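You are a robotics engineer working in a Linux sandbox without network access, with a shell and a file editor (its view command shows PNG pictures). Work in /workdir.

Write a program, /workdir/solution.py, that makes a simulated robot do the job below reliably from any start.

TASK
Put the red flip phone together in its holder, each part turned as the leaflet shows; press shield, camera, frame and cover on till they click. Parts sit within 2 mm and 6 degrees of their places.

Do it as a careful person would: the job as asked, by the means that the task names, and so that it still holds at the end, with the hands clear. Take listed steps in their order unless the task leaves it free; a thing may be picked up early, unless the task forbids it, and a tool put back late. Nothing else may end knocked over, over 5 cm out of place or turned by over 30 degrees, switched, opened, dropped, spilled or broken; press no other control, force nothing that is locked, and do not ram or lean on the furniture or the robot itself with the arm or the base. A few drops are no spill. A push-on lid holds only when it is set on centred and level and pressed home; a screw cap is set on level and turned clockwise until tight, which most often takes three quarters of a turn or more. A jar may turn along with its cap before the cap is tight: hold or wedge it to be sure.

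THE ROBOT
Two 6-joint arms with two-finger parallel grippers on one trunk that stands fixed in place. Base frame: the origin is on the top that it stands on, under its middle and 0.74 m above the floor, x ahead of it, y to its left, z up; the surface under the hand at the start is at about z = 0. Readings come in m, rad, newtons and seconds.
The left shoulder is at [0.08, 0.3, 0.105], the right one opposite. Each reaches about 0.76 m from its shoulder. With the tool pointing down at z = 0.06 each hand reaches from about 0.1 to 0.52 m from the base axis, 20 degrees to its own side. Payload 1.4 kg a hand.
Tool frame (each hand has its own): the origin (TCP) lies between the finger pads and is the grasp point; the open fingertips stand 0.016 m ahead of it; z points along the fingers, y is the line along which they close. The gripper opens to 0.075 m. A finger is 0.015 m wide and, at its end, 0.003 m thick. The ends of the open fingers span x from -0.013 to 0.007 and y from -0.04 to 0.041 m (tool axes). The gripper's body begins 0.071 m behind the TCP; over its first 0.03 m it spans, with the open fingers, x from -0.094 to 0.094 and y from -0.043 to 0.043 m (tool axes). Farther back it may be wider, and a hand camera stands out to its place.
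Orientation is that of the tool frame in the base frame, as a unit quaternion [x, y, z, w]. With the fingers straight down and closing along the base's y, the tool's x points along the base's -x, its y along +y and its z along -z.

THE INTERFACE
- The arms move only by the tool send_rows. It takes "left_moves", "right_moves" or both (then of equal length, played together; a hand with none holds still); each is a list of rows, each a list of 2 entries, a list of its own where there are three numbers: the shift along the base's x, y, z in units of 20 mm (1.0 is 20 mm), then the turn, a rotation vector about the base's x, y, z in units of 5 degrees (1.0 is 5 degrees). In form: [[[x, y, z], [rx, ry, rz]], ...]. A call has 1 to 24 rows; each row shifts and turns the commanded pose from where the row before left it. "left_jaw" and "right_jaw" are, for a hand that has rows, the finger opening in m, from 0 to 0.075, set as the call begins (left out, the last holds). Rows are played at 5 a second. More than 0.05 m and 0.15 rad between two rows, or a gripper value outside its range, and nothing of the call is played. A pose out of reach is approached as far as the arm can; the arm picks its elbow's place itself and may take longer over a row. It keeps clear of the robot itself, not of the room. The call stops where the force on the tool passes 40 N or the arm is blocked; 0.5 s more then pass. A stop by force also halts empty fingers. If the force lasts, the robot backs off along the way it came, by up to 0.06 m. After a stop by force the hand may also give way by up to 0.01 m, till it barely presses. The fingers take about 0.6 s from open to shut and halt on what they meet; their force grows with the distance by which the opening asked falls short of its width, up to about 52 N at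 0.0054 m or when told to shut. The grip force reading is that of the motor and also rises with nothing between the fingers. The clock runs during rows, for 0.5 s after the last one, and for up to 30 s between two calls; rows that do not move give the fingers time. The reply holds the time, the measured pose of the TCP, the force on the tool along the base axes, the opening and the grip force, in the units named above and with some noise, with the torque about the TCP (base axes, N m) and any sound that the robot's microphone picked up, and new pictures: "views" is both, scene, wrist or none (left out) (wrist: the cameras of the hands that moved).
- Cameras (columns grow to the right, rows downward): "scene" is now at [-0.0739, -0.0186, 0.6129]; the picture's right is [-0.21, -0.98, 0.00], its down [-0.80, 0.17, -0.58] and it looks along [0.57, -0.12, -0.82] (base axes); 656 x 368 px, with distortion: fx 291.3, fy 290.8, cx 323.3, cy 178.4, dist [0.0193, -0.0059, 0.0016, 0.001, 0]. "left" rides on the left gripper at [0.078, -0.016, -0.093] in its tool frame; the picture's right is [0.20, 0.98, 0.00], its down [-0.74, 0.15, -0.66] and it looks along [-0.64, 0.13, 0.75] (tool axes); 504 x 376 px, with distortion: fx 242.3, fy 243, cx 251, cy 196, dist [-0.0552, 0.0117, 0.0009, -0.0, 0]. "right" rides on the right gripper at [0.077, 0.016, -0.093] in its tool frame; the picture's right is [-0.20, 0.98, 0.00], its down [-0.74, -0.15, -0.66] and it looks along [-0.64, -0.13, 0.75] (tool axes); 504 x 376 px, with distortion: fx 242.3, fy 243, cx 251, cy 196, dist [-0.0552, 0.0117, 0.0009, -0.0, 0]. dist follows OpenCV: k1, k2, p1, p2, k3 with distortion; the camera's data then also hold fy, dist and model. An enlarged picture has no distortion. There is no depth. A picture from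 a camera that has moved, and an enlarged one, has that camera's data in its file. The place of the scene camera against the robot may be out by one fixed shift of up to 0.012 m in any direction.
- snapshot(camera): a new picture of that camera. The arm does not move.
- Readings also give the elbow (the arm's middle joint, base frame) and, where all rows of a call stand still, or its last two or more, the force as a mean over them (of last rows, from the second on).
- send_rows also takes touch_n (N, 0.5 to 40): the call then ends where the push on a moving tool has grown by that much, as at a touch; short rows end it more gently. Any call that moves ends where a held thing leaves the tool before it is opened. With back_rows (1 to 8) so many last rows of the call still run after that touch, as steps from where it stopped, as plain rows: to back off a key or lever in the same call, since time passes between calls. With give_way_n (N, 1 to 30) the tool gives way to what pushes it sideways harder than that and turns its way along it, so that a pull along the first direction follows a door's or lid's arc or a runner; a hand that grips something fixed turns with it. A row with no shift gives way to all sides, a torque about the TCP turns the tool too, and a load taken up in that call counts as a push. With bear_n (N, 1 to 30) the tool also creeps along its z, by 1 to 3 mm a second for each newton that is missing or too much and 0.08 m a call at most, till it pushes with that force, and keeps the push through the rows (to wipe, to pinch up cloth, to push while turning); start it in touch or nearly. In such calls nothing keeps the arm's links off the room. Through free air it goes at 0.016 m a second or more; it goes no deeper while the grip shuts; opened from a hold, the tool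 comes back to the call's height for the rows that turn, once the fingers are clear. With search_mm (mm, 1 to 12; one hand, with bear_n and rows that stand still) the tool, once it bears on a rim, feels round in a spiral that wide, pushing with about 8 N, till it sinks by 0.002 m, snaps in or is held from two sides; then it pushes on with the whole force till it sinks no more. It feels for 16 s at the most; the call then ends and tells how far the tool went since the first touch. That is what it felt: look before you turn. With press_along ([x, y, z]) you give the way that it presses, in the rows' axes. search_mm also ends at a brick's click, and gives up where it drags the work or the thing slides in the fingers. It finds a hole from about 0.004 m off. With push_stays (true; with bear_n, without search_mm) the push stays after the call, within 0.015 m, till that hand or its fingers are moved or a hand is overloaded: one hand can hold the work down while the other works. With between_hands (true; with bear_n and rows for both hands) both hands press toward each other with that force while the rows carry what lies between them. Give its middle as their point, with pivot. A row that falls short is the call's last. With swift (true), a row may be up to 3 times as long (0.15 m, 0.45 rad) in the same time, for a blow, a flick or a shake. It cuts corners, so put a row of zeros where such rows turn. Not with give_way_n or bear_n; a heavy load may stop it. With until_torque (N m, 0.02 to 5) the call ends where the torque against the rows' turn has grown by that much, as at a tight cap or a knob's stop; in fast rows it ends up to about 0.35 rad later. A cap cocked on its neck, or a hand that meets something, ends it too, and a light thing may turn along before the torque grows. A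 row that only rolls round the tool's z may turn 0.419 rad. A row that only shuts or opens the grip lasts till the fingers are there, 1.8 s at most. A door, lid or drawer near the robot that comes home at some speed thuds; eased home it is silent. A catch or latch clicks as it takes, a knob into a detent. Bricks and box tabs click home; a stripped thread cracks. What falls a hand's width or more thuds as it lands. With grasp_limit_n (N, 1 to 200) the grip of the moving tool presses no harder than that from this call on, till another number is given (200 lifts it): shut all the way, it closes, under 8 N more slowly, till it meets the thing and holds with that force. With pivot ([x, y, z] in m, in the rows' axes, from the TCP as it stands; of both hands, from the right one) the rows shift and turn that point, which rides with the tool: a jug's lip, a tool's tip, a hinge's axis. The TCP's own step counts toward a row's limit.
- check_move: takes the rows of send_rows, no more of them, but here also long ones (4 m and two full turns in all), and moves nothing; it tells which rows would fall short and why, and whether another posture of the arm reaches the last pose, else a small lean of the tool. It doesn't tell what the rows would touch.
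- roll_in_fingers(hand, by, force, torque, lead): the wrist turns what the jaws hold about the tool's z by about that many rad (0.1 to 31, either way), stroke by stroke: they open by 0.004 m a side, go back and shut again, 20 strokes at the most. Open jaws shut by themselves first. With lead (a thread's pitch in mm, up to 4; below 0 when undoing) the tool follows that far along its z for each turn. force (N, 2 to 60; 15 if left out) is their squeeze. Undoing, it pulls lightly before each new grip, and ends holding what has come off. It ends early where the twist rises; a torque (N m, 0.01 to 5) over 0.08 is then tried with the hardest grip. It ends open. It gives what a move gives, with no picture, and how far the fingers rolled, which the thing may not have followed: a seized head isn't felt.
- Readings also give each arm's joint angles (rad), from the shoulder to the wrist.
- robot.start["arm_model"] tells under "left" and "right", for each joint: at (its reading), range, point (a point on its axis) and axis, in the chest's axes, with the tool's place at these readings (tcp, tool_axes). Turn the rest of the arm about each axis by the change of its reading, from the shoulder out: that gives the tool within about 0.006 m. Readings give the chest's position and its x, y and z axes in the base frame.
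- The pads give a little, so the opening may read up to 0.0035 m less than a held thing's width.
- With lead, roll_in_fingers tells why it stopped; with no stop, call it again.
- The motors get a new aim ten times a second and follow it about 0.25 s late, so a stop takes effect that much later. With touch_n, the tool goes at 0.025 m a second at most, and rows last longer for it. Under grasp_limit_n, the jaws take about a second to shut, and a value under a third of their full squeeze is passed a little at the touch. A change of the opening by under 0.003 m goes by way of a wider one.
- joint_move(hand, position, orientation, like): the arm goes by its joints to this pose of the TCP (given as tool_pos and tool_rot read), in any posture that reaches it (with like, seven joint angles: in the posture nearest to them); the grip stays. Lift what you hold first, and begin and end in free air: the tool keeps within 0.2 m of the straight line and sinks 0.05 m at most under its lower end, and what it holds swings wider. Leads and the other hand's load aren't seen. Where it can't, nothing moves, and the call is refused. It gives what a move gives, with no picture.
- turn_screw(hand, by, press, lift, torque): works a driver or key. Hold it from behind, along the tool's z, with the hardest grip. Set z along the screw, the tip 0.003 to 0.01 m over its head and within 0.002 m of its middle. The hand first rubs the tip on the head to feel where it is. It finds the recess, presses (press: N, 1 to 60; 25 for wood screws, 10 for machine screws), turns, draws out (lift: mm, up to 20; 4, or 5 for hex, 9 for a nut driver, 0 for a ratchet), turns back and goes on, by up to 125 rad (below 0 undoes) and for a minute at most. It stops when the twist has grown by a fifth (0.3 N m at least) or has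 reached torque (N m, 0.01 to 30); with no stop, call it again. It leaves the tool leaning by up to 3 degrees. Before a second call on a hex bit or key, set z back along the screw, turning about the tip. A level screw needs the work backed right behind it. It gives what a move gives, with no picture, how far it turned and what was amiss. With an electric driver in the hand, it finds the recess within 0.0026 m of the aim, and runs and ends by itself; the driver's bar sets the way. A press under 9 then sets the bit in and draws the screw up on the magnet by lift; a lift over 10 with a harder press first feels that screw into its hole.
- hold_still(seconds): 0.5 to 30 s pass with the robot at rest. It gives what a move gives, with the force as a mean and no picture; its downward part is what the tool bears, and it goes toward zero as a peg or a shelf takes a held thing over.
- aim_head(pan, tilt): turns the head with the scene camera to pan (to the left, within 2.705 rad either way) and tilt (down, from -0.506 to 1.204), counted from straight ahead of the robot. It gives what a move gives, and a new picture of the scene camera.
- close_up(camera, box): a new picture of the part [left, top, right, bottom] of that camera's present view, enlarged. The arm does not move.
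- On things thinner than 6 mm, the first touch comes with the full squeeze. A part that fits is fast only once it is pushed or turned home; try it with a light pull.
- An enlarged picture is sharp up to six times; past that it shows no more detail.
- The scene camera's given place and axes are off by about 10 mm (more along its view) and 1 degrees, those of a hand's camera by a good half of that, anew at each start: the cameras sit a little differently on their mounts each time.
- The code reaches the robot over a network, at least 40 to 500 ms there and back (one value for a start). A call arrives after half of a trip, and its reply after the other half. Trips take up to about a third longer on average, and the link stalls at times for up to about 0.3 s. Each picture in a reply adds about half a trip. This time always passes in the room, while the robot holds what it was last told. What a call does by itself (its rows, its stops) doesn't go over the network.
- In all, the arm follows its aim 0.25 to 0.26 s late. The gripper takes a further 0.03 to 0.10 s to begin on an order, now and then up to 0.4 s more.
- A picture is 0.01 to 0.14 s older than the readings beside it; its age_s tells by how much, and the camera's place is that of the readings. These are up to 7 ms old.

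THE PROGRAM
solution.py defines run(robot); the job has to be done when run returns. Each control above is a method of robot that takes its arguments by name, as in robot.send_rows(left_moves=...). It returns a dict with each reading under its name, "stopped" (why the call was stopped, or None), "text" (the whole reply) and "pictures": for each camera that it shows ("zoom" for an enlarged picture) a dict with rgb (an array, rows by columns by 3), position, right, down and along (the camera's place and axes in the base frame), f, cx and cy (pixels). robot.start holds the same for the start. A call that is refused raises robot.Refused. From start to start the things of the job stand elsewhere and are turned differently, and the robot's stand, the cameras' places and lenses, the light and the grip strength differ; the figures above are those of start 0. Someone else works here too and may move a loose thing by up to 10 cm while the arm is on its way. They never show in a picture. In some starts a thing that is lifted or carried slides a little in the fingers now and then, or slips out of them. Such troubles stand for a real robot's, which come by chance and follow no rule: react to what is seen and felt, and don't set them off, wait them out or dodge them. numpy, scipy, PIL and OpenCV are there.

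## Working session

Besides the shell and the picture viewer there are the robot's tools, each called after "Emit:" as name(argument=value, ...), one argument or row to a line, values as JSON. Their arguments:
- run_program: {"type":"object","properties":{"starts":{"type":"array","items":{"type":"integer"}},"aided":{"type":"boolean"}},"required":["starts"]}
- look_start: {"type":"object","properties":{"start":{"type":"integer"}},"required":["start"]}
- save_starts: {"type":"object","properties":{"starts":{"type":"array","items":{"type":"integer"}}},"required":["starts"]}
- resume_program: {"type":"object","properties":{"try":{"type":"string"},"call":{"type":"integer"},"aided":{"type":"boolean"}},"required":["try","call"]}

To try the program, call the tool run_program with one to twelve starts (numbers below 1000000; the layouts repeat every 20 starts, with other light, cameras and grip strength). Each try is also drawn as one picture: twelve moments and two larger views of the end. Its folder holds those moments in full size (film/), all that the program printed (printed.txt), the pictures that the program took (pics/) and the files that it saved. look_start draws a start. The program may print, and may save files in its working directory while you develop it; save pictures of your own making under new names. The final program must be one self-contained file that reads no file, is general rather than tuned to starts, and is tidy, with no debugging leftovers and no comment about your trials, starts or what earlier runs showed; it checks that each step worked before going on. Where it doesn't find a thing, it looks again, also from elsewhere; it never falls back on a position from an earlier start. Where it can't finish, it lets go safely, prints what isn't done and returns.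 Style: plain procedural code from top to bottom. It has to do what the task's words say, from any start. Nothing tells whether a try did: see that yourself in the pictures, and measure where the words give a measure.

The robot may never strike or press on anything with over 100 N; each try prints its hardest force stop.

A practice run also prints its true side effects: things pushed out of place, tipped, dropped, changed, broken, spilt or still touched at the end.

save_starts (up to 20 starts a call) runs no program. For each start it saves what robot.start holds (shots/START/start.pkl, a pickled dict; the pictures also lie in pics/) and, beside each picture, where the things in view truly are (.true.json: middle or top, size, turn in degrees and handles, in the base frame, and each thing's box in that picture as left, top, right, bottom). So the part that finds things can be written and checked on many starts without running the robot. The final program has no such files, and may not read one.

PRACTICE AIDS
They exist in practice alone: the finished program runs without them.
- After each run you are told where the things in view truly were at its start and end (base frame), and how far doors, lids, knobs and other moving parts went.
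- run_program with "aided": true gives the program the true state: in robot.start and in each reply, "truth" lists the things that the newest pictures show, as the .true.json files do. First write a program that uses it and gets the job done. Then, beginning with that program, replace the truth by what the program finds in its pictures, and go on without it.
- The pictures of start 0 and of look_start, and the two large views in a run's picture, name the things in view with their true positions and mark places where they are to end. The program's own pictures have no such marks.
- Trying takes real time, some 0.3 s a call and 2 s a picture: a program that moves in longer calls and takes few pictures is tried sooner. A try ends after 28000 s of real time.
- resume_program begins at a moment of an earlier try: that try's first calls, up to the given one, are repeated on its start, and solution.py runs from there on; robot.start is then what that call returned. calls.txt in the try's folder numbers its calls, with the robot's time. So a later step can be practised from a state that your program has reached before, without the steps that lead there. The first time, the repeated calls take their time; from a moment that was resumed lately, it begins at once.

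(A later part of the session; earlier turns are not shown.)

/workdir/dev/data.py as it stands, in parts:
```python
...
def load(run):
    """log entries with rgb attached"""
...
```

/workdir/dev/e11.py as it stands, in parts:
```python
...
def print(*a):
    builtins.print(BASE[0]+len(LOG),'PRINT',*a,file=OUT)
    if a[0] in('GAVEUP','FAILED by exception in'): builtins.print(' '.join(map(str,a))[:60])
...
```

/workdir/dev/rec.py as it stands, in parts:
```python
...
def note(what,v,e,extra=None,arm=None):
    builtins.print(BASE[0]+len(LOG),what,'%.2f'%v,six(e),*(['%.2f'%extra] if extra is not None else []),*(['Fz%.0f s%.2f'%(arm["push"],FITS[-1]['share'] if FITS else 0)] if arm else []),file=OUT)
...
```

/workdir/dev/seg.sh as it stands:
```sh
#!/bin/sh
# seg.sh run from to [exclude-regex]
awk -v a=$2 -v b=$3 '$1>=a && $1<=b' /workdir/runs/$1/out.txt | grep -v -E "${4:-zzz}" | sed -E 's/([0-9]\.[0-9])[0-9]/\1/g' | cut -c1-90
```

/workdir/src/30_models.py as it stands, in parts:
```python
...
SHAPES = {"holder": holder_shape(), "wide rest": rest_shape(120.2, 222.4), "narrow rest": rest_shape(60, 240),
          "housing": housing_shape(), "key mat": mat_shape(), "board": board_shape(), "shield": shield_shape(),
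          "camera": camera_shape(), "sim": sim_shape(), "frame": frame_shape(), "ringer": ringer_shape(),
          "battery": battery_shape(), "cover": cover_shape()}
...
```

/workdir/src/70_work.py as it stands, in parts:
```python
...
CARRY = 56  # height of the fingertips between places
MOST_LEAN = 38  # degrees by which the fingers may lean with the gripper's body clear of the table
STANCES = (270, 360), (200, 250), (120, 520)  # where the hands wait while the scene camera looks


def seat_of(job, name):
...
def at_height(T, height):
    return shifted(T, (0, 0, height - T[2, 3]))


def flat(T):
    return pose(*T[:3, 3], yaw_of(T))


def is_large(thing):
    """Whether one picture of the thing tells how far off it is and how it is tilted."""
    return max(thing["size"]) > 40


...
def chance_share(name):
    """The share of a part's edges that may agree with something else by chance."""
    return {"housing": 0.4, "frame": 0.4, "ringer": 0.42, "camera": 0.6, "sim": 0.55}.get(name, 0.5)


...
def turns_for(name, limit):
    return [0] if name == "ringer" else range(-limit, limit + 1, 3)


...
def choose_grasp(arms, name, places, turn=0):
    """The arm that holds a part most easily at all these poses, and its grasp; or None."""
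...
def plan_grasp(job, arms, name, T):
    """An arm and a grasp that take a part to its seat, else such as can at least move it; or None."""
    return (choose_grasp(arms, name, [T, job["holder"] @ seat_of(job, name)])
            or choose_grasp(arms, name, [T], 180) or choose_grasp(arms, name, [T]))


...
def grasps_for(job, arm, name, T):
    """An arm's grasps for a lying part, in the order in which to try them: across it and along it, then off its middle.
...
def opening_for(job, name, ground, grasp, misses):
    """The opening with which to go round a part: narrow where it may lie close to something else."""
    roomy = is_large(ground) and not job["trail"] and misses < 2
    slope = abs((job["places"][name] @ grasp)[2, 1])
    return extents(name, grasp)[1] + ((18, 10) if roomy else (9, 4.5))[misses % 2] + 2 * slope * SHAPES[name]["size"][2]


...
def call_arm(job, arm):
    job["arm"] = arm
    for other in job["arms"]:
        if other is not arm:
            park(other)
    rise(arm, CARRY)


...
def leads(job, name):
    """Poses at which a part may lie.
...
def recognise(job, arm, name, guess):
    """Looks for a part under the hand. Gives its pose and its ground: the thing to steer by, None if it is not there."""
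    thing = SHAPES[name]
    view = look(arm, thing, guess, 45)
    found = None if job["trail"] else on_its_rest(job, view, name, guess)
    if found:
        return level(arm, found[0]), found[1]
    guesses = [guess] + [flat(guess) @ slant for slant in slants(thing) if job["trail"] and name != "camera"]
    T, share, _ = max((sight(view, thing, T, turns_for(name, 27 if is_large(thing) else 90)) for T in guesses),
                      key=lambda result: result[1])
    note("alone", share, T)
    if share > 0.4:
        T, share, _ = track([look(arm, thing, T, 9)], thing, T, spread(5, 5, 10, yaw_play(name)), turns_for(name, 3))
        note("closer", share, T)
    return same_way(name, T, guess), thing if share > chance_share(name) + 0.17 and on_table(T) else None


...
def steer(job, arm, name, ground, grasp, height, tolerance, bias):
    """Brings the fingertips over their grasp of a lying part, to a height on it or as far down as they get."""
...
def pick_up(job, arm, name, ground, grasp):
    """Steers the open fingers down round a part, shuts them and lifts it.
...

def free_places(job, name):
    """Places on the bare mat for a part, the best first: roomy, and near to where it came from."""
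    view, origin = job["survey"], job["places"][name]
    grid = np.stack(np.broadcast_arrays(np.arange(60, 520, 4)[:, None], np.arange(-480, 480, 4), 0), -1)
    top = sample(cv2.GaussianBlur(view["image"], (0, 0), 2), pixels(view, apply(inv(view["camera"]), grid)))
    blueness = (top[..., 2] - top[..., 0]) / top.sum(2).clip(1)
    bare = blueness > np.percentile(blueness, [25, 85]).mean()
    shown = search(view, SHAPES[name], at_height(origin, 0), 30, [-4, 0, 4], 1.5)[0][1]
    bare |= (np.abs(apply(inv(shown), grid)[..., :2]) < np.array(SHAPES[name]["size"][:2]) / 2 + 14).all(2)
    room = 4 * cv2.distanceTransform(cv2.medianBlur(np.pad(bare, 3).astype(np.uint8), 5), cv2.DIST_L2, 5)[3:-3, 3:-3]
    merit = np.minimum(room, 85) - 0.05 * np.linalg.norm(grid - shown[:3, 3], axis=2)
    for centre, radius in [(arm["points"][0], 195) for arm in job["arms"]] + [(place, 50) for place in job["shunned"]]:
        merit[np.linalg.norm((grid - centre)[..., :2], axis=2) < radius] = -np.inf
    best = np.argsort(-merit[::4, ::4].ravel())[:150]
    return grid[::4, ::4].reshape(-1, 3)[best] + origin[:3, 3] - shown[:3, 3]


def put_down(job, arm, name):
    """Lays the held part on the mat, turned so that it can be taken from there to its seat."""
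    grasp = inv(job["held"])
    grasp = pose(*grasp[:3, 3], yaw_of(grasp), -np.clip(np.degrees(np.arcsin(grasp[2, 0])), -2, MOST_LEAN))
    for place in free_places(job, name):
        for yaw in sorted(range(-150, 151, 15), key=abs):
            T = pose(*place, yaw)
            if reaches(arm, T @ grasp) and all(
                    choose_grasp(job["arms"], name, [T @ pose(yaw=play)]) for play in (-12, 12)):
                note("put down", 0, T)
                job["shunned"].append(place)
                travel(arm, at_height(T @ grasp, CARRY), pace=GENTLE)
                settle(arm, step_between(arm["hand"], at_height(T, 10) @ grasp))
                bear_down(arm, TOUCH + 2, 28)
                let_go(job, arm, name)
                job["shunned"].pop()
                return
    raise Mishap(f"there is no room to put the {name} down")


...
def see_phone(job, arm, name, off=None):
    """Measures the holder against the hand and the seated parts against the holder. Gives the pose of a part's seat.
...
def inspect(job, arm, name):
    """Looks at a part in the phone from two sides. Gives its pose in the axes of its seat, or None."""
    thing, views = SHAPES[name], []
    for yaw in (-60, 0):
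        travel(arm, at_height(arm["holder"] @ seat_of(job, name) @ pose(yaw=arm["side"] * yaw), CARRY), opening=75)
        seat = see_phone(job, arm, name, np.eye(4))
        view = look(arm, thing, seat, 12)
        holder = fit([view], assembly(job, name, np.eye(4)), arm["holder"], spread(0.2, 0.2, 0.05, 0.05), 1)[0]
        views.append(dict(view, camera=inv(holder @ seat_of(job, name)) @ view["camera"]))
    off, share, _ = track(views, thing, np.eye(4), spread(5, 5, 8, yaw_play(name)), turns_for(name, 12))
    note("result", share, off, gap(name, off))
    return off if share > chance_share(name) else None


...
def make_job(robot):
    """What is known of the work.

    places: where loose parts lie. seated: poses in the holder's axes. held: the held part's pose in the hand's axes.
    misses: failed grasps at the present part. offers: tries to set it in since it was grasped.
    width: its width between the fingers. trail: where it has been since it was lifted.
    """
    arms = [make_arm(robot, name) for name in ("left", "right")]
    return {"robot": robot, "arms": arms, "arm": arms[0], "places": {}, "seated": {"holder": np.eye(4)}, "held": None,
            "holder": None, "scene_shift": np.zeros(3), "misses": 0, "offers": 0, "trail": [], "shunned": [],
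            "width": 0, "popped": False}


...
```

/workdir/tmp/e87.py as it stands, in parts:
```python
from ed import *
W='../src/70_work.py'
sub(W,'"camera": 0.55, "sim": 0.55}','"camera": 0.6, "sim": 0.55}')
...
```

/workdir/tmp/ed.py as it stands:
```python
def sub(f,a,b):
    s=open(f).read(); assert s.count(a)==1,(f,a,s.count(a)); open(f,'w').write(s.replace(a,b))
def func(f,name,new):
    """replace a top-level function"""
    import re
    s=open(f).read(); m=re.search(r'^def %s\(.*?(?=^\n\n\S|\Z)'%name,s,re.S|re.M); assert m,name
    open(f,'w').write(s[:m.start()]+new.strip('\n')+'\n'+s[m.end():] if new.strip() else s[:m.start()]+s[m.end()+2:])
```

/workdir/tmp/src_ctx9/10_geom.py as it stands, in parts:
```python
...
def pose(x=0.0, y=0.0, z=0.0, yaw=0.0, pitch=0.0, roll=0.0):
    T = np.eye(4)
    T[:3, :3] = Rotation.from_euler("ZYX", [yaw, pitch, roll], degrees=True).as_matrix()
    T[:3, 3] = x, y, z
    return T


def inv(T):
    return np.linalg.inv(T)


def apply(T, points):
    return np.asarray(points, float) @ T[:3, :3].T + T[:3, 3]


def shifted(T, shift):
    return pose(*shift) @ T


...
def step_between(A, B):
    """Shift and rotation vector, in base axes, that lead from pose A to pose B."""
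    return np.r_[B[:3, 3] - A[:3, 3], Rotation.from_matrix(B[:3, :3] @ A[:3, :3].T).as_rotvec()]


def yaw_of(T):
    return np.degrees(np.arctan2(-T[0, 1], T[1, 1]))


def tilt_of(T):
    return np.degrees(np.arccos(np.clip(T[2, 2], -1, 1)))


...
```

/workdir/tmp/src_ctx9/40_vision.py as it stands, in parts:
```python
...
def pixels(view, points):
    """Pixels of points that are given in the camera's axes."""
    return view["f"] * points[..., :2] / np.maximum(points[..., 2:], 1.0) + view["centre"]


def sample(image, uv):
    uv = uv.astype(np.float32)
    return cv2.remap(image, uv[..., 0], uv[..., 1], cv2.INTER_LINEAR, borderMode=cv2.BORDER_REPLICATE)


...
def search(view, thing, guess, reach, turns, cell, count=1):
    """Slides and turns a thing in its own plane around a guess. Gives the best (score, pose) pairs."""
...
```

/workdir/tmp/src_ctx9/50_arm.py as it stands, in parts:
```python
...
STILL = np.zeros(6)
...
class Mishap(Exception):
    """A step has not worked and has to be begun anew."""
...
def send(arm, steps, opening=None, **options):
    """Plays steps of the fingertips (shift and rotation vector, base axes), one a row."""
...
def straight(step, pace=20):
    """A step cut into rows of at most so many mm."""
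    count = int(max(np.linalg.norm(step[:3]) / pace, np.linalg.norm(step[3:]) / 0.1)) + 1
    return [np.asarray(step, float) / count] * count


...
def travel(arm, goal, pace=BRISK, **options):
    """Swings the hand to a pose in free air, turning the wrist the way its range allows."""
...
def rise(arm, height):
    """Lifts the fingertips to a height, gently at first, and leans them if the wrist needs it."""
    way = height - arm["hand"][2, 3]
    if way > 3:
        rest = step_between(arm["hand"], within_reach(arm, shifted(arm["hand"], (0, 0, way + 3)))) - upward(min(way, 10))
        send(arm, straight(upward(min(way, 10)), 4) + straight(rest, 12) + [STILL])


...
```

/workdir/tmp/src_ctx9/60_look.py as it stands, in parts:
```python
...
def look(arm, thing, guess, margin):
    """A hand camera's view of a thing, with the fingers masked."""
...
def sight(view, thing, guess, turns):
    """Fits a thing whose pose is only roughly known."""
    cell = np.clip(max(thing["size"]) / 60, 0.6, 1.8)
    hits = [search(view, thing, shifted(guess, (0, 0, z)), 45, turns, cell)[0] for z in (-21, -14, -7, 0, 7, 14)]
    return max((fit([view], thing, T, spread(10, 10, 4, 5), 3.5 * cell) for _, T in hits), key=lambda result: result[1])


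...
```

View /workdir/tmp/a.png

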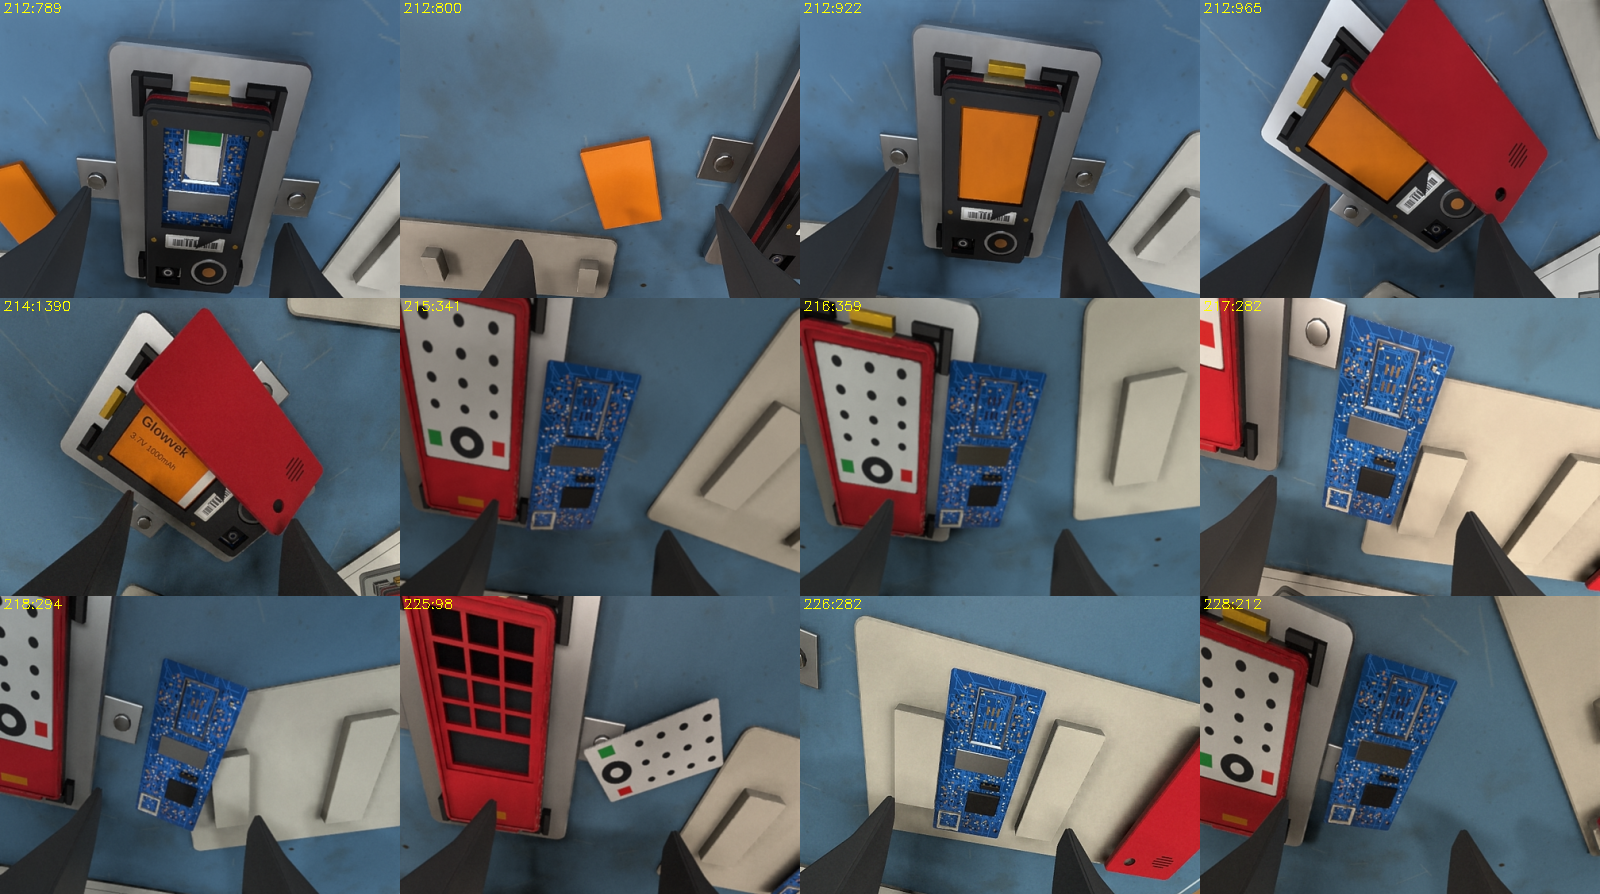

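```bash
cd /workdir/dev && cat > x21.py <<'EOF'
import sys,glob,re
num=lambda l:[float(x) for x in re.findall(r'-?\d+\.\d+',l)]
for a in sys.argv[2:]:
    s,c=a.split(':'); print('==',a); on=False
    for l in open('/workdir/runs/%s_start%s/out.txt'%(sys.argv[1],s)):
        w=l.split()+['']
        if not w[0].isdigit() or int(w[0])<=int(c): continue
        if w[1] in('DROP','set') or '== done' in l: break
        if w[1]=='closer': T=num(l)
        if w[1]=='grasp': g=num(l); n=0
        if w[1]=='pick': p=num(l); n+=1; F=w[-3]
        if w[1]=='shut' or 'get round' in l:
            import numpy as np
            from scipy.spatial.transform import Rotation as R
            e=R.from_rotvec(np.radians(T[4:7])).as_euler('ZYX',degrees=True)
            print(w[0],'at %.0f %.0f %.0f r%.0f p%.0f | m%d x%.0f n%d h%.1f %s'%(*T[1:4],e[2],e[1],g[0],g[1],n,p[0]-p[3],F),'SHUT %.1f y%.1f z%.1f dz%.1f %s'%(num(l)[0],num(l)[2],num(l)[3],num(l)[7],w[-3]) if w[1]=='shut' else 'blocked')
EOF
python3 x21.py 044 215:285 216:318 217:244 217:394 218:253 226:244 228:172 212:221 225:685
```

```text
== 215:285
320 at 394 137 8 r-13 p0 | m0 x-4 n6 h2.0 Fz7 SHUT 41.8 y-2.4 z1.2 dz-0.5 Fz-0
336 at 392 135 7 r-14 p0 | m1 x-4 n5 h1.6 Fz10 SHUT 41.8 y-2.5 z0.9 dz-0.2 Fz2
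356 at 392 131 8 r-15 p1 | m2 x-50 n6 h1.5 Fz7 SHUT 40.3 y-3.7 z-0.9 dz-1.5 Fz1
371 at 394 129 8 r-13 p1 | m3 x-50 n6 h8.1 Fz13 blocked
391 at 394 130 9 r-13 p1 | m4 x36 n6 h3.6 Fz11 SHUT 40.5 y-9.7 z2.5 dz0.8 Fz4
408 at 393 132 8 r-13 p1 | m5 x36 n5 h4.1 Fz6 SHUT 40.7 y-7.1 z3.7 dz1.0 Fz3
434 at 392 132 7 r-13 p2 | m6 x-27 n6 h7.6 Fz14 SHUT 40.9 y-7.3 z7.0 dz0.7 Fz3
456 at 393 131 8 r-13 p1 | m7 x-27 n8 h5.9 Fz20 SHUT 41.8 y-6.7 z6.9 dz2.1 Fz5
474 at 392 131 8 r-13 p1 | m8 x16 n5 h3.2 Fz8 SHUT 41.6 y-7.2 z3.0 dz1.2 Fz3
490 at 390 129 9 r-12 p1 | m9 x16 n5 h3.0 Fz12 SHUT 40.5 y-5.2 z3.7 dz1.6 Fz2
505 at 389 128 9 r-12 p1 | m10 x-4 n6 h8.5 Fz8 blocked
522 at 390 135 7 r-13 p0 | m11 x-4 n5 h1.1 Fz10 SHUT 41.1 y-2.7 z0.8 dz0.1 Fz2
== 216:318
336 at 326 143 6 r-13 p-0 | m0 x-4 n5 h2.1 Fz10 SHUT 40.9 y-0.6 z1.2 dz-1.0 Fz-0
354 at 326 139 6 r-15 p0 | m1 x-4 n6 h1.4 Fz8 SHUT 41.6 y-2.0 z1.4 dz0.3 Fz-1
367 at 326 136 7 r-13 p-0 | m2 x-50 n5 h8.4 Fz25 blocked
388 at 326 137 7 r-13 p-0 | m3 x-50 n7 h7.2 Fz16 SHUT 40.7 y-7.6 z7.7 dz1.9 Fz1
401 at 326 136 7 r-13 p-0 | m4 x36 n5 h8.2 Fz16 blocked
418 at 326 136 8 r-13 p-0 | m5 x36 n5 h7.0 Fz8 SHUT 41.4 y-3.9 z7.2 dz0.8 Fz1
441 at 326 137 8 r-13 p0 | m6 x-27 n6 h8.6 Fz14 blocked
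464 at 326 136 7 r-13 p-0 | m7 x-27 n8 h-0.4 Fz9 SHUT 45.2 y-0.5 z0.7 dz1.1 Fz-1
== 217:244
261 at 415 174 3 r7 p-0 | m0 x-4 n5 h6.3 Fz10 SHUT 41.4 y7.8 z6.9 dz1.7 Fz3
277 at 415 175 4 r8 p-0 | m1 x-4 n5 h6.8 Fz10 SHUT 40.7 y5.0 z7.5 dz1.4 Fz1
295 at 415 175 4 r7 p-0 | m2 x-50 n5 h5.7 Fz12 SHUT 41.0 y-1.8 z3.8 dz-2.2 Fz1
311 at 414 175 3 r7 p-0 | m3 x-50 n5 h3.1 Fz12 SHUT 41.4 y-1.4 z3.0 dz-0.3 Fz0
328 at 415 175 3 r7 p-0 | m4 x36 n5 h6.5 Fz11 SHUT 40.7 y7.5 z6.6 dz1.0 Fz3
346 at 415 175 4 r7 p-0 | m5 x36 n6 h6.8 Fz13 SHUT 41.4 y5.1 z7.1 dz0.8 Fz4
373 at 414 175 3 r7 p-0 | m6 x-27 n6 h4.0 Fz16 SHUT 41.0 y-0.9 z5.3 dz1.1 Fz-2
391 at 413 175 3 r7 p-0 | m7 x-27 n5 h0.7 Fz8 SHUT 45.4 y-0.6 z0.6 dz-0.3 Fz0
== 217:394
426 at 387 154 5 r-11 p0 | m0 x-4 n6 h5.3 Fz8 SHUT 40.3 y-0.8 z4.9 dz-0.4 Fz-1
442 at 386 151 4 r-11 p0 | m1 x-4 n5 h4.5 Fz14 SHUT 41.8 y0.9 z1.2 dz-3.6 Fz-1
460 at 387 150 4 r-11 p0 | m2 x-50 n5 h1.6 Fz10 SHUT 40.7 y0.7 z1.5 dz-0.3 Fz0
479 at 388 151 4 r-11 p0 | m3 x-50 n6 h0.5 Fz8 SHUT 40.3 y-1.4 z0.3 dz0.0 Fz1
501 at 388 149 5 r-12 p0 | m4 x36 n8 h2.0 Fz12 SHUT 42.5 y-2.2 z1.4 dz-0.2 Fz-0
522 at 389 152 5 r-11 p0 | m5 x36 n6 h1.1 Fz10 SHUT 45.4 y-5.0 z0.5 dz0.3 Fz-0
551 at 391 148 5 r-13 p0 | m6 x-27 n7 h1.8 Fz14 SHUT 45.4 y-3.1 z1.2 dz0.0 Fz-0
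== 218:253
273 at 338 171 7 r17 p-1 | m0 x-4 n5 h5.9 Fz11 SHUT 40.7 y1.9 z1.9 dz-3.6 Fz0
289 at 339 171 7 r17 p-1 | m1 x-4 n5 h4.9 Fz15 SHUT 42.3 y0.9 z2.5 dz-2.5 Fz0
307 at 338 174 8 r17 p-1 | m2 x-50 n6 h1.8 Fz18 SHUT 41.2 y-1.3 z1.2 dz-1.2 Fz2
325 at 339 172 7 r17 p-1 | m3 x-50 n6 h1.6 Fz18 SHUT 41.7 y1.2 z2.0 dz0.5 Fz-1
343 at 339 173 7 r17 p-1 | m4 x36 n5 h2.4 Fz10 SHUT 45.5 y0.6 z1.0 dz-1.5 Fz0
360 at 341 170 8 r16 p-1 | m5 x36 n5 h1.7 Fz8 SHUT 42.6 y1.2 z1.6 dz0.0 Fz2
388 at 340 170 6 r16 p-1 | m6 x-27 n5 h5.5 Fz8 SHUT 41.1 y3.5 z1.3 dz-3.4 Fz4
405 at 340 171 7 r17 p-1 | m7 x-27 n5 h4.7 Fz9 SHUT 40.6 y1.1 z2.0 dz-2.6 Fz0
422 at 339 170 7 r17 p-1 | m8 x16 n5 h2.8 Fz10 SHUT 41.0 y1.2 z1.8 dz-0.8 Fz3
440 at 339 171 7 r16 p-2 | m9 x16 n6 h2.0 Fz19 SHUT 41.6 y-2.0 z2.4 dz-0.5 Fz2
456 at 338 171 7 r16 p-2 | m10 x-4 n5 h5.6 Fz13 SHUT 40.6 y0.9 z2.7 dz-2.9 Fz0
472 at 339 170 7 r16 p-2 | m11 x-4 n5 h4.8 Fz12 SHUT 40.4 y0.6 z2.5 dz-2.5 Fz-2
== 226:244
263 at 350 230 9 r-12 p-0 | m0 x-4 n6 h1.0 Fz13 SHUT 41.2 y4.2 z1.2 dz-0.9 Fz-1
276 at 349 233 4 r-0 p-0 | m1 x-4 n5 h8.4 Fz28 blocked
293 at 349 233 4 r-0 p-0 | m2 x-50 n5 h0.1 Fz8 SHUT 45.3 y-1.1 z0.8 dz0.8 Fz-3
310 at 348 236 4 r-0 p-0 | m3 x-50 n5 h0.1 Fz11 SHUT 45.3 y-0.9 z0.5 dz0.4 Fz-1
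324 at 347 237 4 r-0 p-0 | m4 x36 n5 h8.5 Fz24 blocked
336 at 347 236 4 r-0 p-0 | m5 x36 n4 h8.4 Fz25 blocked
358 at 347 237 4 r-0 p-0 | m6 x-27 n5 h8.4 Fz28 blocked
370 at 347 238 4 r-0 p-0 | m7 x-27 n4 h8.6 Fz28 blocked
382 at 347 236 4 r-0 p-0 | m8 x16 n4 h8.9 Fz25 blocked
394 at 347 236 4 r-0 p-0 | m9 x16 n4 h8.7 Fz29 blocked
406 at 347 236 4 r-0 p-0 | m10 x-4 n4 h8.8 Fz22 blocked
420 at 347 236 4 r-0 p-0 | m11 x-4 n5 h8.7 Fz29 blocked
== 228:172
189 at 363 147 4 r-9 p1 | m0 x-4 n5 h2.1 Fz10 SHUT 41.0 y-3.0 z1.6 dz-0.1 Fz2
207 at 362 148 4 r-10 p0 | m1 x-4 n6 h0.6 Fz13 SHUT 40.8 y2.9 z1.1 dz-0.0 Fz3
227 at 363 149 4 r-10 p0 | m2 x-50 n6 h1.8 Fz7 SHUT 40.6 y-0.8 z1.1 dz-0.6 Fz1
246 at 364 148 5 r-10 p1 | m3 x-50 n6 h2.0 Fz10 SHUT 40.3 y-0.3 z1.0 dz-1.1 Fz2
266 at 364 146 5 r-10 p0 | m4 x36 n6 h1.4 Fz8 SHUT 45.4 y-3.0 z0.5 dz-0.4 Fz-0
288 at 367 143 5 r-11 p0 | m5 x36 n6 h0.9 Fz9 SHUT 45.4 y-3.7 z0.6 dz0.3 Fz2
333 at 406 227 -0 r-0 p1 | m7 x-27 n5 h0.3 Fz7 SHUT 45.1 y-0.4 z0.6 dz0.3 Fz3
== 212:221
240 at 415 177 9 r-13 p0 | m0 x-4 n6 h1.7 Fz11 SHUT 40.8 y1.1 z1.3 dz-0.7 Fz0
258 at 414 178 9 r-13 p0 | m1 x-4 n6 h1.1 Fz14 SHUT 42.0 y1.2 z1.6 dz0.0 Fz2
278 at 414 177 9 r-13 p0 | m2 x-50 n7 h1.2 Fz13 SHUT 40.3 y0.1 z1.2 dz-0.2 Fz0
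295 at 415 178 9 r-12 p1 | m3 x-50 n5 h-0.2 Fz9 SHUT 45.1 y-0.3 z-0.5 dz-0.3 Fz1
== 225:685
697 at 351 33 15 r-14 p5 | m0 x-4 n4 h8.6 Fz17 blocked
709 at 350 31 14 r-14 p5 | m1 x-4 n4 h9.4 Fz19 blocked
730 at 349 30 14 r-15 p5 | m2 x-54 n6 h6.2 Fz10 SHUT 47.2 y-11.1 z5.5 dz1.7 Fz4
743 at 351 30 13 r-12 p3 | m3 x-54 n5 h9.2 Fz16 blocked
756 at 350 31 14 r-11 p3 | m4 x38 n4 h-0.5 Fz2 SHUT 51.6 y-0.9 z-1.8 dz-1.0 Fz3
```

```bash
cd /workdir/dev && for a in "226 293 300" "226 310 316" "217 522 527" "218 343 348" "228 266 272" "228 288 312"; do set -- $a; sh seg.sh 044_start$1 $2 $3 ' rest |lead|alone|closer|grasp|pick'; python3 - <<EOF
import pickle
L=pickle.load(open('../runs/044_start$1/log.pkl','rb'))
print('   ',[(i+1,round(1000*L[i]['left_grip_width'],1),L[i]['left_finger_force'],round(1000*L[i]['left_tool_pos'][2],1)) for i in range($2-4,$2+4) if 'left_grip_width' in L[i]])
EOF
done
```

```text
293 shut 45.3 [-50.4 -1.1 0.8 | 0.0 -3.5 -0.1] 0.8 Fz-3 s0.8
294    ! send_rows ['stopped in row 4 (left hand): the held thing left the tool; the comma
294 PRINT board: stopped in row 4 (left hand): the held thing left the tool; the commanded
    [(291, 50.2, 3.3, 19.8), (292, 45.3, 10.8, 19.8), (293, 45.3, 10.4, 20.8), (294, 40.6, 0.1, 26.1), (295, 40.6, 0.1, 26.0), (296, 51.5, 0.0, 25.5), (297, 51.5, 0.2, 71.7)]
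310 shut 45.3 [-50.3 -0.8 0.5 | 0.0 -3.6 -0.0] 0.4 Fz-1 s0.8
311    ! send_rows ['stopped in row 4 (left hand): the held thing left the tool; the comma
311 PRINT board: stopped in row 4 (left hand): the held thing left the tool; the commanded
    [(308, 50.2, 4.1, 19.4), (309, 45.3, 9.2, 19.4), (310, 45.3, 8.8, 20.1), (311, 40.9, 0.0, 24.7), (312, 40.9, 0.0, 24.4), (313, 51.8, 0.0, 23.9), (314, 51.8, 0.1, 72.3)]
522 shut 45.4 [36.7 -4.9 0.5 | -1.2 -4.7 0.2] 0.2 Fz-0 s0.9
523    ! send_rows ['stopped in row 5 (left hand): the held thing left the tool; the comma
523 PRINT board: stopped in row 5 (left hand): the held thing left the tool; the commanded
    [(519, 49.7, 0.2, 19.9), (520, 49.7, 0.0, 19.7), (521, 45.4, 9.9, 19.5), (522, 45.4, 10.2, 20.3), (523, 40.3, 0.1, 32.0), (524, 40.3, 0.0, 31.4), (525, 52.6, 0.1, 30.9), (526, 52.6, 0.1, 70.2)]
343 shut 45.5 [34.6 0.5 0.9 | -0.0 -2.4 0.3] -1.5 Fz0 s0.8
344    ! send_rows ['stopped in row 5 (left hand): the held thing left the tool; the comma
344 PRINT board: stopped in row 5 (left hand): the held thing left the tool; the commanded
    [(340, 49.4, 0.1, 25.7), (341, 49.3, 0.0, 25.5), (342, 45.4, 7.5, 25.0), (343, 45.5, 7.1, 25.5), (344, 41.1, 0.0, 32.4), (345, 41.1, 0.0, 32.0), (346, 52.1, 0.1, 31.0), (347, 52.1, 0.1, 70.1)]
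266 shut 45.4 [35.1 -2.9 0.5 | -0.4 -4.0 0.2] -0.3 Fz-0 s0.8
267    ! send_rows ['stopped in row 6 (left hand): the held thing left the tool; the comma
267 PRINT board: stopped in row 6 (left hand): the held thing left the tool; the commanded
    [(263, 50.2, 0.1, 19.9), (264, 49.9, 0.1, 19.9), (265, 45.4, 10.1, 19.5), (266, 45.4, 10.5, 20.4), (267, 40.3, 0.0, 32.5), (268, 40.3, 0.2, 31.8), (269, 52.3, 0.0, 30.7), (270, 52.3, 0.0, 71.5)]
288 shut 45.4 [35.7 -3.6 0.6 | -0.9 -4.2 0.2] 0.3 Fz2 s0.8
289    ! send_rows ['stopped in row 6 (left hand): the held thing left the tool; the comma
289 PRINT board: stopped in row 6 (left hand): the held thing left the tool; the commanded
306 PRINT board: the board is no longer where it was
    [(285, 49.7, 0.1, 20.6), (286, 49.7, 0.1, 20.3), (287, 45.4, 8.5, 20.0), (288, 45.4, 7.7, 21.0), (289, 40.8, 0.1, 37.6), (290, 40.8, 0.1, 37.1), (291, 51.8, 0.1, 36.9), (292, 51.8, 0.0, 71.1)]
```

```bash
cd /workdir/tmp && cat > e88.py <<'EOF'
from ed import *
W='../src/70_work.py'
sub(W,'"camera": 0.6, "sim": 0.55}','"camera": 0.6, "sim": 0.55, "battery": 0.56}')
sub(W,'''    T, share, _ = max((sight(view, thing, T, turns_for(name, 27 if is_large(thing) else 90)) for T in guesses),
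                      key=lambda result: result[1])
''','''    turns = turns_for(name, 18 if is_large(thing) and not job["trail"] else 84)
    T, share, _ = max((sight(view, thing, T, turns) for T in guesses), key=lambda result: result[1])
''')
sub(W,'''        seat = see_phone(job, arm, name, np.eye(4))
        view = look(arm, thing, seat, 12)
''','''        try:
            view = look(arm, thing, see_phone(job, arm, name, np.eye(4)), 12)
        except Mishap:
            return None
''')
func(W,'free_places','''
def free_places(job, arm, name):
    """Places on the bare mat for a part, the best first: roomy, and near to where it came from."""
    merit = np.minimum(room_map(job, arm, name), 85) - 0.05 * np.linalg.norm(GRID - job["places"][name][:3, 3], axis=2)
    for centre, radius in [(other["points"][0], 195) for other in job["arms"]] + [(place, 50) for place in job["shunned"]]:
        merit[np.linalg.norm((GRID - centre)[..., :2], axis=2) < radius] = -np.inf
    return GRID[::4, ::4].reshape(-1, 3)[np.argsort(-merit[::4, ::4].ravel())[:150]]
''')
sub(W,'in free_places(job, name):','in free_places(job, arm, name):')
sub(W,'''while the scene camera looks
''','''while the scene camera looks
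GRID = np.stack(np.broadcast_arrays(np.arange(60, 520, 4)[:, None], np.arange(-480, 480, 4), 0), -1)  # on the table
''')
func(W,'fetch','''
def find_part(job, name):
    """Brings a hand over a part. Gives its arm, a grasp and the part's ground."""
    for guess in leads(job, name):
        plan = plan_grasp(job, job["arms"], name, guess)
        if plan:
            arm, grasp = plan
            call_arm(job, arm)
            travel(arm, at_height(flat(guess) @ grasp, CARRY), opening=75)
            T, ground = recognise(job, arm, name, guess)
            if ground:
                job["places"][name] = T
                return arm, grasp, ground
    raise Mishap(f"the {name} is not to be found within reach")


def fetch(job, name):
    """Finds a part and picks it up. After misses it takes hold lower, with another opening, and elsewhere."""
    arm, grasp, ground = find_part(job, name)
    T, misses = job["places"][name], job["misses"]
    if name == "board" and job["trail"] and misses > 1 and job["drags"] < 3:
        job["misses"], job["drags"] = 0, job["drags"] + 1
        return drag_board(job, arm)
    job["misses"] += 1
    grasps = grasps_for(job, arm, name, T) or [grasp]
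    grasp = shifted(grasps[misses // 2 % len(grasps)], (0, 0, -1.2 * (misses % 2)))
    note("grasp " + arm["name"], misses, grasp)
    if abs(yaw_of(inv(arm["hand"]) @ T @ grasp)) > 25:
        travel(arm, at_height(T @ grasp, CARRY))
        job["places"][name] = sight(look(arm, ground, T, 45), ground, T, turns_for(name, 6))[0]
    send(arm, [STILL], opening_for(job, name, ground, grasp, misses))
    pick_up(job, arm, name, ground, grasp)
    job["misses"] = 0
''')
sub(W,'''def free_places(job, arm, name):''','''def room_map(job, arm, name):
    """How far each grid point is from anything that the last survey shows on the blue mat, this part left out."""
    view = dict(job["survey"], camera=shifted(job["survey"]["camera"], [*(arm["holder"] - job["holder"])[:2, 3], 0]))
    top = sample(cv2.GaussianBlur(view["image"], (0, 0), 2), pixels(view, apply(inv(view["camera"]), GRID)))
    blueness = (top[..., 2] - top[..., 0]) / top.sum(2).clip(1)
    bare = blueness > np.percentile(blueness, [25, 85]).mean()
    score, shown = search(view, SHAPES[name], at_height(flat(job["places"][name]), 0), 30, [-4, 0, 4], 1.5)[0]
    if score > 0.5:
        bare |= (np.abs(apply(inv(shown), GRID)[..., :2]) < np.array(SHAPES[name]["size"][:2]) / 2 + 14).all(2)
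    note("room", score, shown)
    return 4 * cv2.distanceTransform(cv2.medianBlur(np.pad(bare, 3).astype(np.uint8), 5), cv2.DIST_L2, 5)[3:-3, 3:-3]


def drag_board(job, arm):
    """Pulls the board toward the bare mat by its SIM socket, lengthwise or downhill. It is too thin to grasp on a slant."""
    T, thing, room = job["places"]["board"], SHAPES["board"], room_map(job, arm, "board")
    socket, downhill = pose(-34), -np.sign(T[2, 1]) * (tilt_of(T) > 5)
    choices = []
    for x, y in ((0, 0), (0, 25 * downhill), (0, 40 * downhill), (-40, 0), (-70, 0), (-100, 0), (-130, 0)):
        goal = flat(T) @ pose(x, y)
        plan = choose_grasp([arm], "board", [T @ socket, goal @ socket])
        cells = (apply(goal, thing["edges"][None, :, :3]) - GRID[0, 0])[..., 1::-1] / 4
        if plan:
            choices.append((np.minimum(sample(room, cells), 12).mean() - np.hypot(x, y) / 100, goal, socket @ plan[1]))
    if not choices:
        raise Mishap("the board cannot be pulled clear")
    _, goal, hook = max(choices, key=lambda choice: choice[0])
    note("drag", 0, inv(flat(T)) @ goal)
    send(arm, [STILL] * 2, 1)
    for height in (11, 2):
        steer(job, arm, "board", thing, hook, height, [2.5, 2.5, 0.5 + height / 3, 3, 3, 3], np.zeros(3))
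    for step in straight(step_between(flat(T), goal), 35):
        send(arm, [STILL] * 4 + straight(step, 3), bear_n=3, press_along=[0, 0, -1])
        guess = job["places"]["board"] = shifted(job["places"]["board"], step[:3])
        T, share, _ = sight(look(arm, thing, guess, 30), thing, guess, turns_for("board", 18))
        note("dragged", share, inv(T) @ arm["hand"], arm=arm)
        if share < 0.5 or np.linalg.norm((T @ hook - arm["hand"])[:2, 3]) > 14:
            break
        job["places"]["board"] = T
    rise(arm, CARRY)


def free_places(job, arm, name):''')
sub(W,'''"width": 0, "popped": False}''','''"width": 0, "drags": 0, "popped": False}''')
EOF
python3 e88.py; cd ../dev; for s in 215 216 217 218 226 228 212; do echo $s $(ls ../runs/044_start$s | grep state_ | sed 's/state_//; s/.pkl//' | sort -n | awk '$1>180 && $1<460' | tr '\n' ' '); done
```

```text
215 193 204 217 222 233 262 268 284 289 323 339 359 374 394 411 437 459
216 186 206 221 232 237 252 263 276 299 305 317 322 339 357 370 391 404 421 444
217 191 223 229 243 248 264 280 298 314 331 349 376 393 398 429 445
218 189 211 234 240 252 257 276 292 310 328 347 364 391 408 425 443 459
226 192 221 227 243 248 266 279 297 314 327 339 361 373 385 397 409 429 452 458
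228 192 210 230 249 270 292 309 335 340 358 385 391 412 429 435 449
212 204 210 220 225 243 261 281 297 302 327 357 363 378 383 405 419 425 436 459
```

```bash
cd /workdir; cat build.sh final.sh; wc -l src/*.py; cat dev/states.py; cat dev/e9.py; cat tmp/last.py; cat dev/e11.py
```

```text
#!/bin/sh
# ./build.sh [dev files...]  -> solution.py
cd /workdir; cat src/*.py "$@" > solution.py; python3 -m py_compile solution.py
#!/bin/sh
cat src/*.py | grep -v -E '^\s*note\(|# note$' | sed -e :a -e '/^\n*$/{$d;N;ba' -e '}' > ${1:-solution.py}
   69 src/10_geom.py
   87 src/20_shapes.py
  133 src/30_models.py
  175 src/40_vision.py
  179 src/50_arm.py
  144 src/60_look.py
  812 src/70_work.py
 1599 total
import sys,pickle,base64,zlib,glob,numpy as np,cv2
S={}
for a in sys.argv[1:]:
    run,call=a.split(':'); run=glob.glob('/workdir/runs/'+run+'*')[0]; call=int(call)
    j,name,n=pickle.load(open('%s/state_%d.pkl'%(run,call),'rb'))
    if name not in('housing','frame'): j['survey']['image']=cv2.imencode('.jpg',np.zeros((8,8,3),np.uint8))[1]
    t=[float(l.split()[1]) for l in open(run+'/calls.txt') if l.split()[0]==str(call)][0]
    S[t]=base64.b64encode(zlib.compress(pickle.dumps((j,name,n)))).decode(); print(a,name,'held' if j['held'] is not None else '',t)
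open('/workdir/tmp/states.py','w').write('STATES=%r\n'%S)
_run,_fit_part,_make_job,_prepare=run,fit_part,make_job,prepare
def fit_part(job,name):
    if name in job['seated'] or LAST in job['seated']: return
    TAG[0]=name; _fit_part(job,name); tr(job['robot'],name); save()
def make_job(robot): return _make_job(robot) if STATES is None else undump(robot)
def prepare(job):
    if STATES is None: _prepare(job)
def run(robot):
    try: _run(Rec(robot))
    except Exception: print('FAILED by exception in',TAG[0]); traceback.print_exc(file=OUT)
    save()
LAST='same'
STATES=None; LAST=None
_run,_fit_part,_set_in,_fetch=run,fit_part,set_in,fetch
DROPPED=[]; RNG=[None]; NF=[0]
class GiveUp(Exception): pass
def set_in(job,arm,name):
    if DROPPED.count(name)<1+(name in('key mat','board','battery','cover')):
        DROPPED.append(name)
        if RNG[0].random()<(1 if name in('key mat','board','battery','cover') else 0.4):
            frac=min(0.1+RNG[0].random()*0.95,1)
            goal=within_reach(arm,at_height(arm["holder"] @ seat_of(job, name) @ inv(job["held"]), CARRY))
            if frac:
                a,b=joints_for(arm,arm['hand'])[0],joints_for(arm,goal)[0]
                travel(arm,at_height(forward(arm,a+frac*(b-a))[0],CARRY),pace=GENTLE)
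            note('DROP',frac,arm['hand']@job['held'])
            send(arm,[STILL]*3,job['width']+3.2)
            send(arm,[STILL]*2,job['width']-5)
            raise Mishap('dropped')
    _set_in(job,arm,name)
def fetch(job,name):
    try: _fetch(job,name)
    except Mishap as e:
        NF[0]+='not to be found' in str(e)
        if NF[0]>=1 or job['misses']>=12: raise GiveUp(str(e))
        raise
def fit_part(job,name):
    if PARTS[name]['base'] not in job['seated'] or PARTS[name]['base'] in job.setdefault('fake',[]): return
    TAG[0]=name; NF[0]=0
    if name=='battery' and 'board' in job['fake']:
        job['seated'][name]=seat_of(job,name); SHAPES[name]=SHAPES['board']; return
    try: _fit_part(job,name)
    except (Mishap,GiveUp) as e:
        print('GAVEUP',name,e); clear_hands(job,name); look_around(job,STANCES[0])
        job['fake'].append(name); job['seated'][name]=seat_of(job,name)
        SHAPES[name]=dict(SHAPES[name],edges=np.zeros((0,11)),boxes=np.zeros((0,6)),size=(1,1,1))
        if name=='board':
            for n in ('shield','camera','sim'):
                job['seated'][n]=seat_of(job,n); SHAPES[n]=SHAPES[name]
    tr(job['robot'],name); save()
def print(*a):
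    builtins.print(BASE[0]+len(LOG),'PRINT',*a,file=OUT)
    if a[0] in('GAVEUP','FAILED by exception in'): builtins.print(' '.join(map(str,a))[:60])
def run(robot):
    RNG[0]=np.random.default_rng(int(robot.start['pictures']['scene']['rgb'].sum()))
    try: _run(Rec(robot))
    except Exception: print('FAILED by exception in',TAG[0]); traceback.print_exc(file=OUT)
    save()
```

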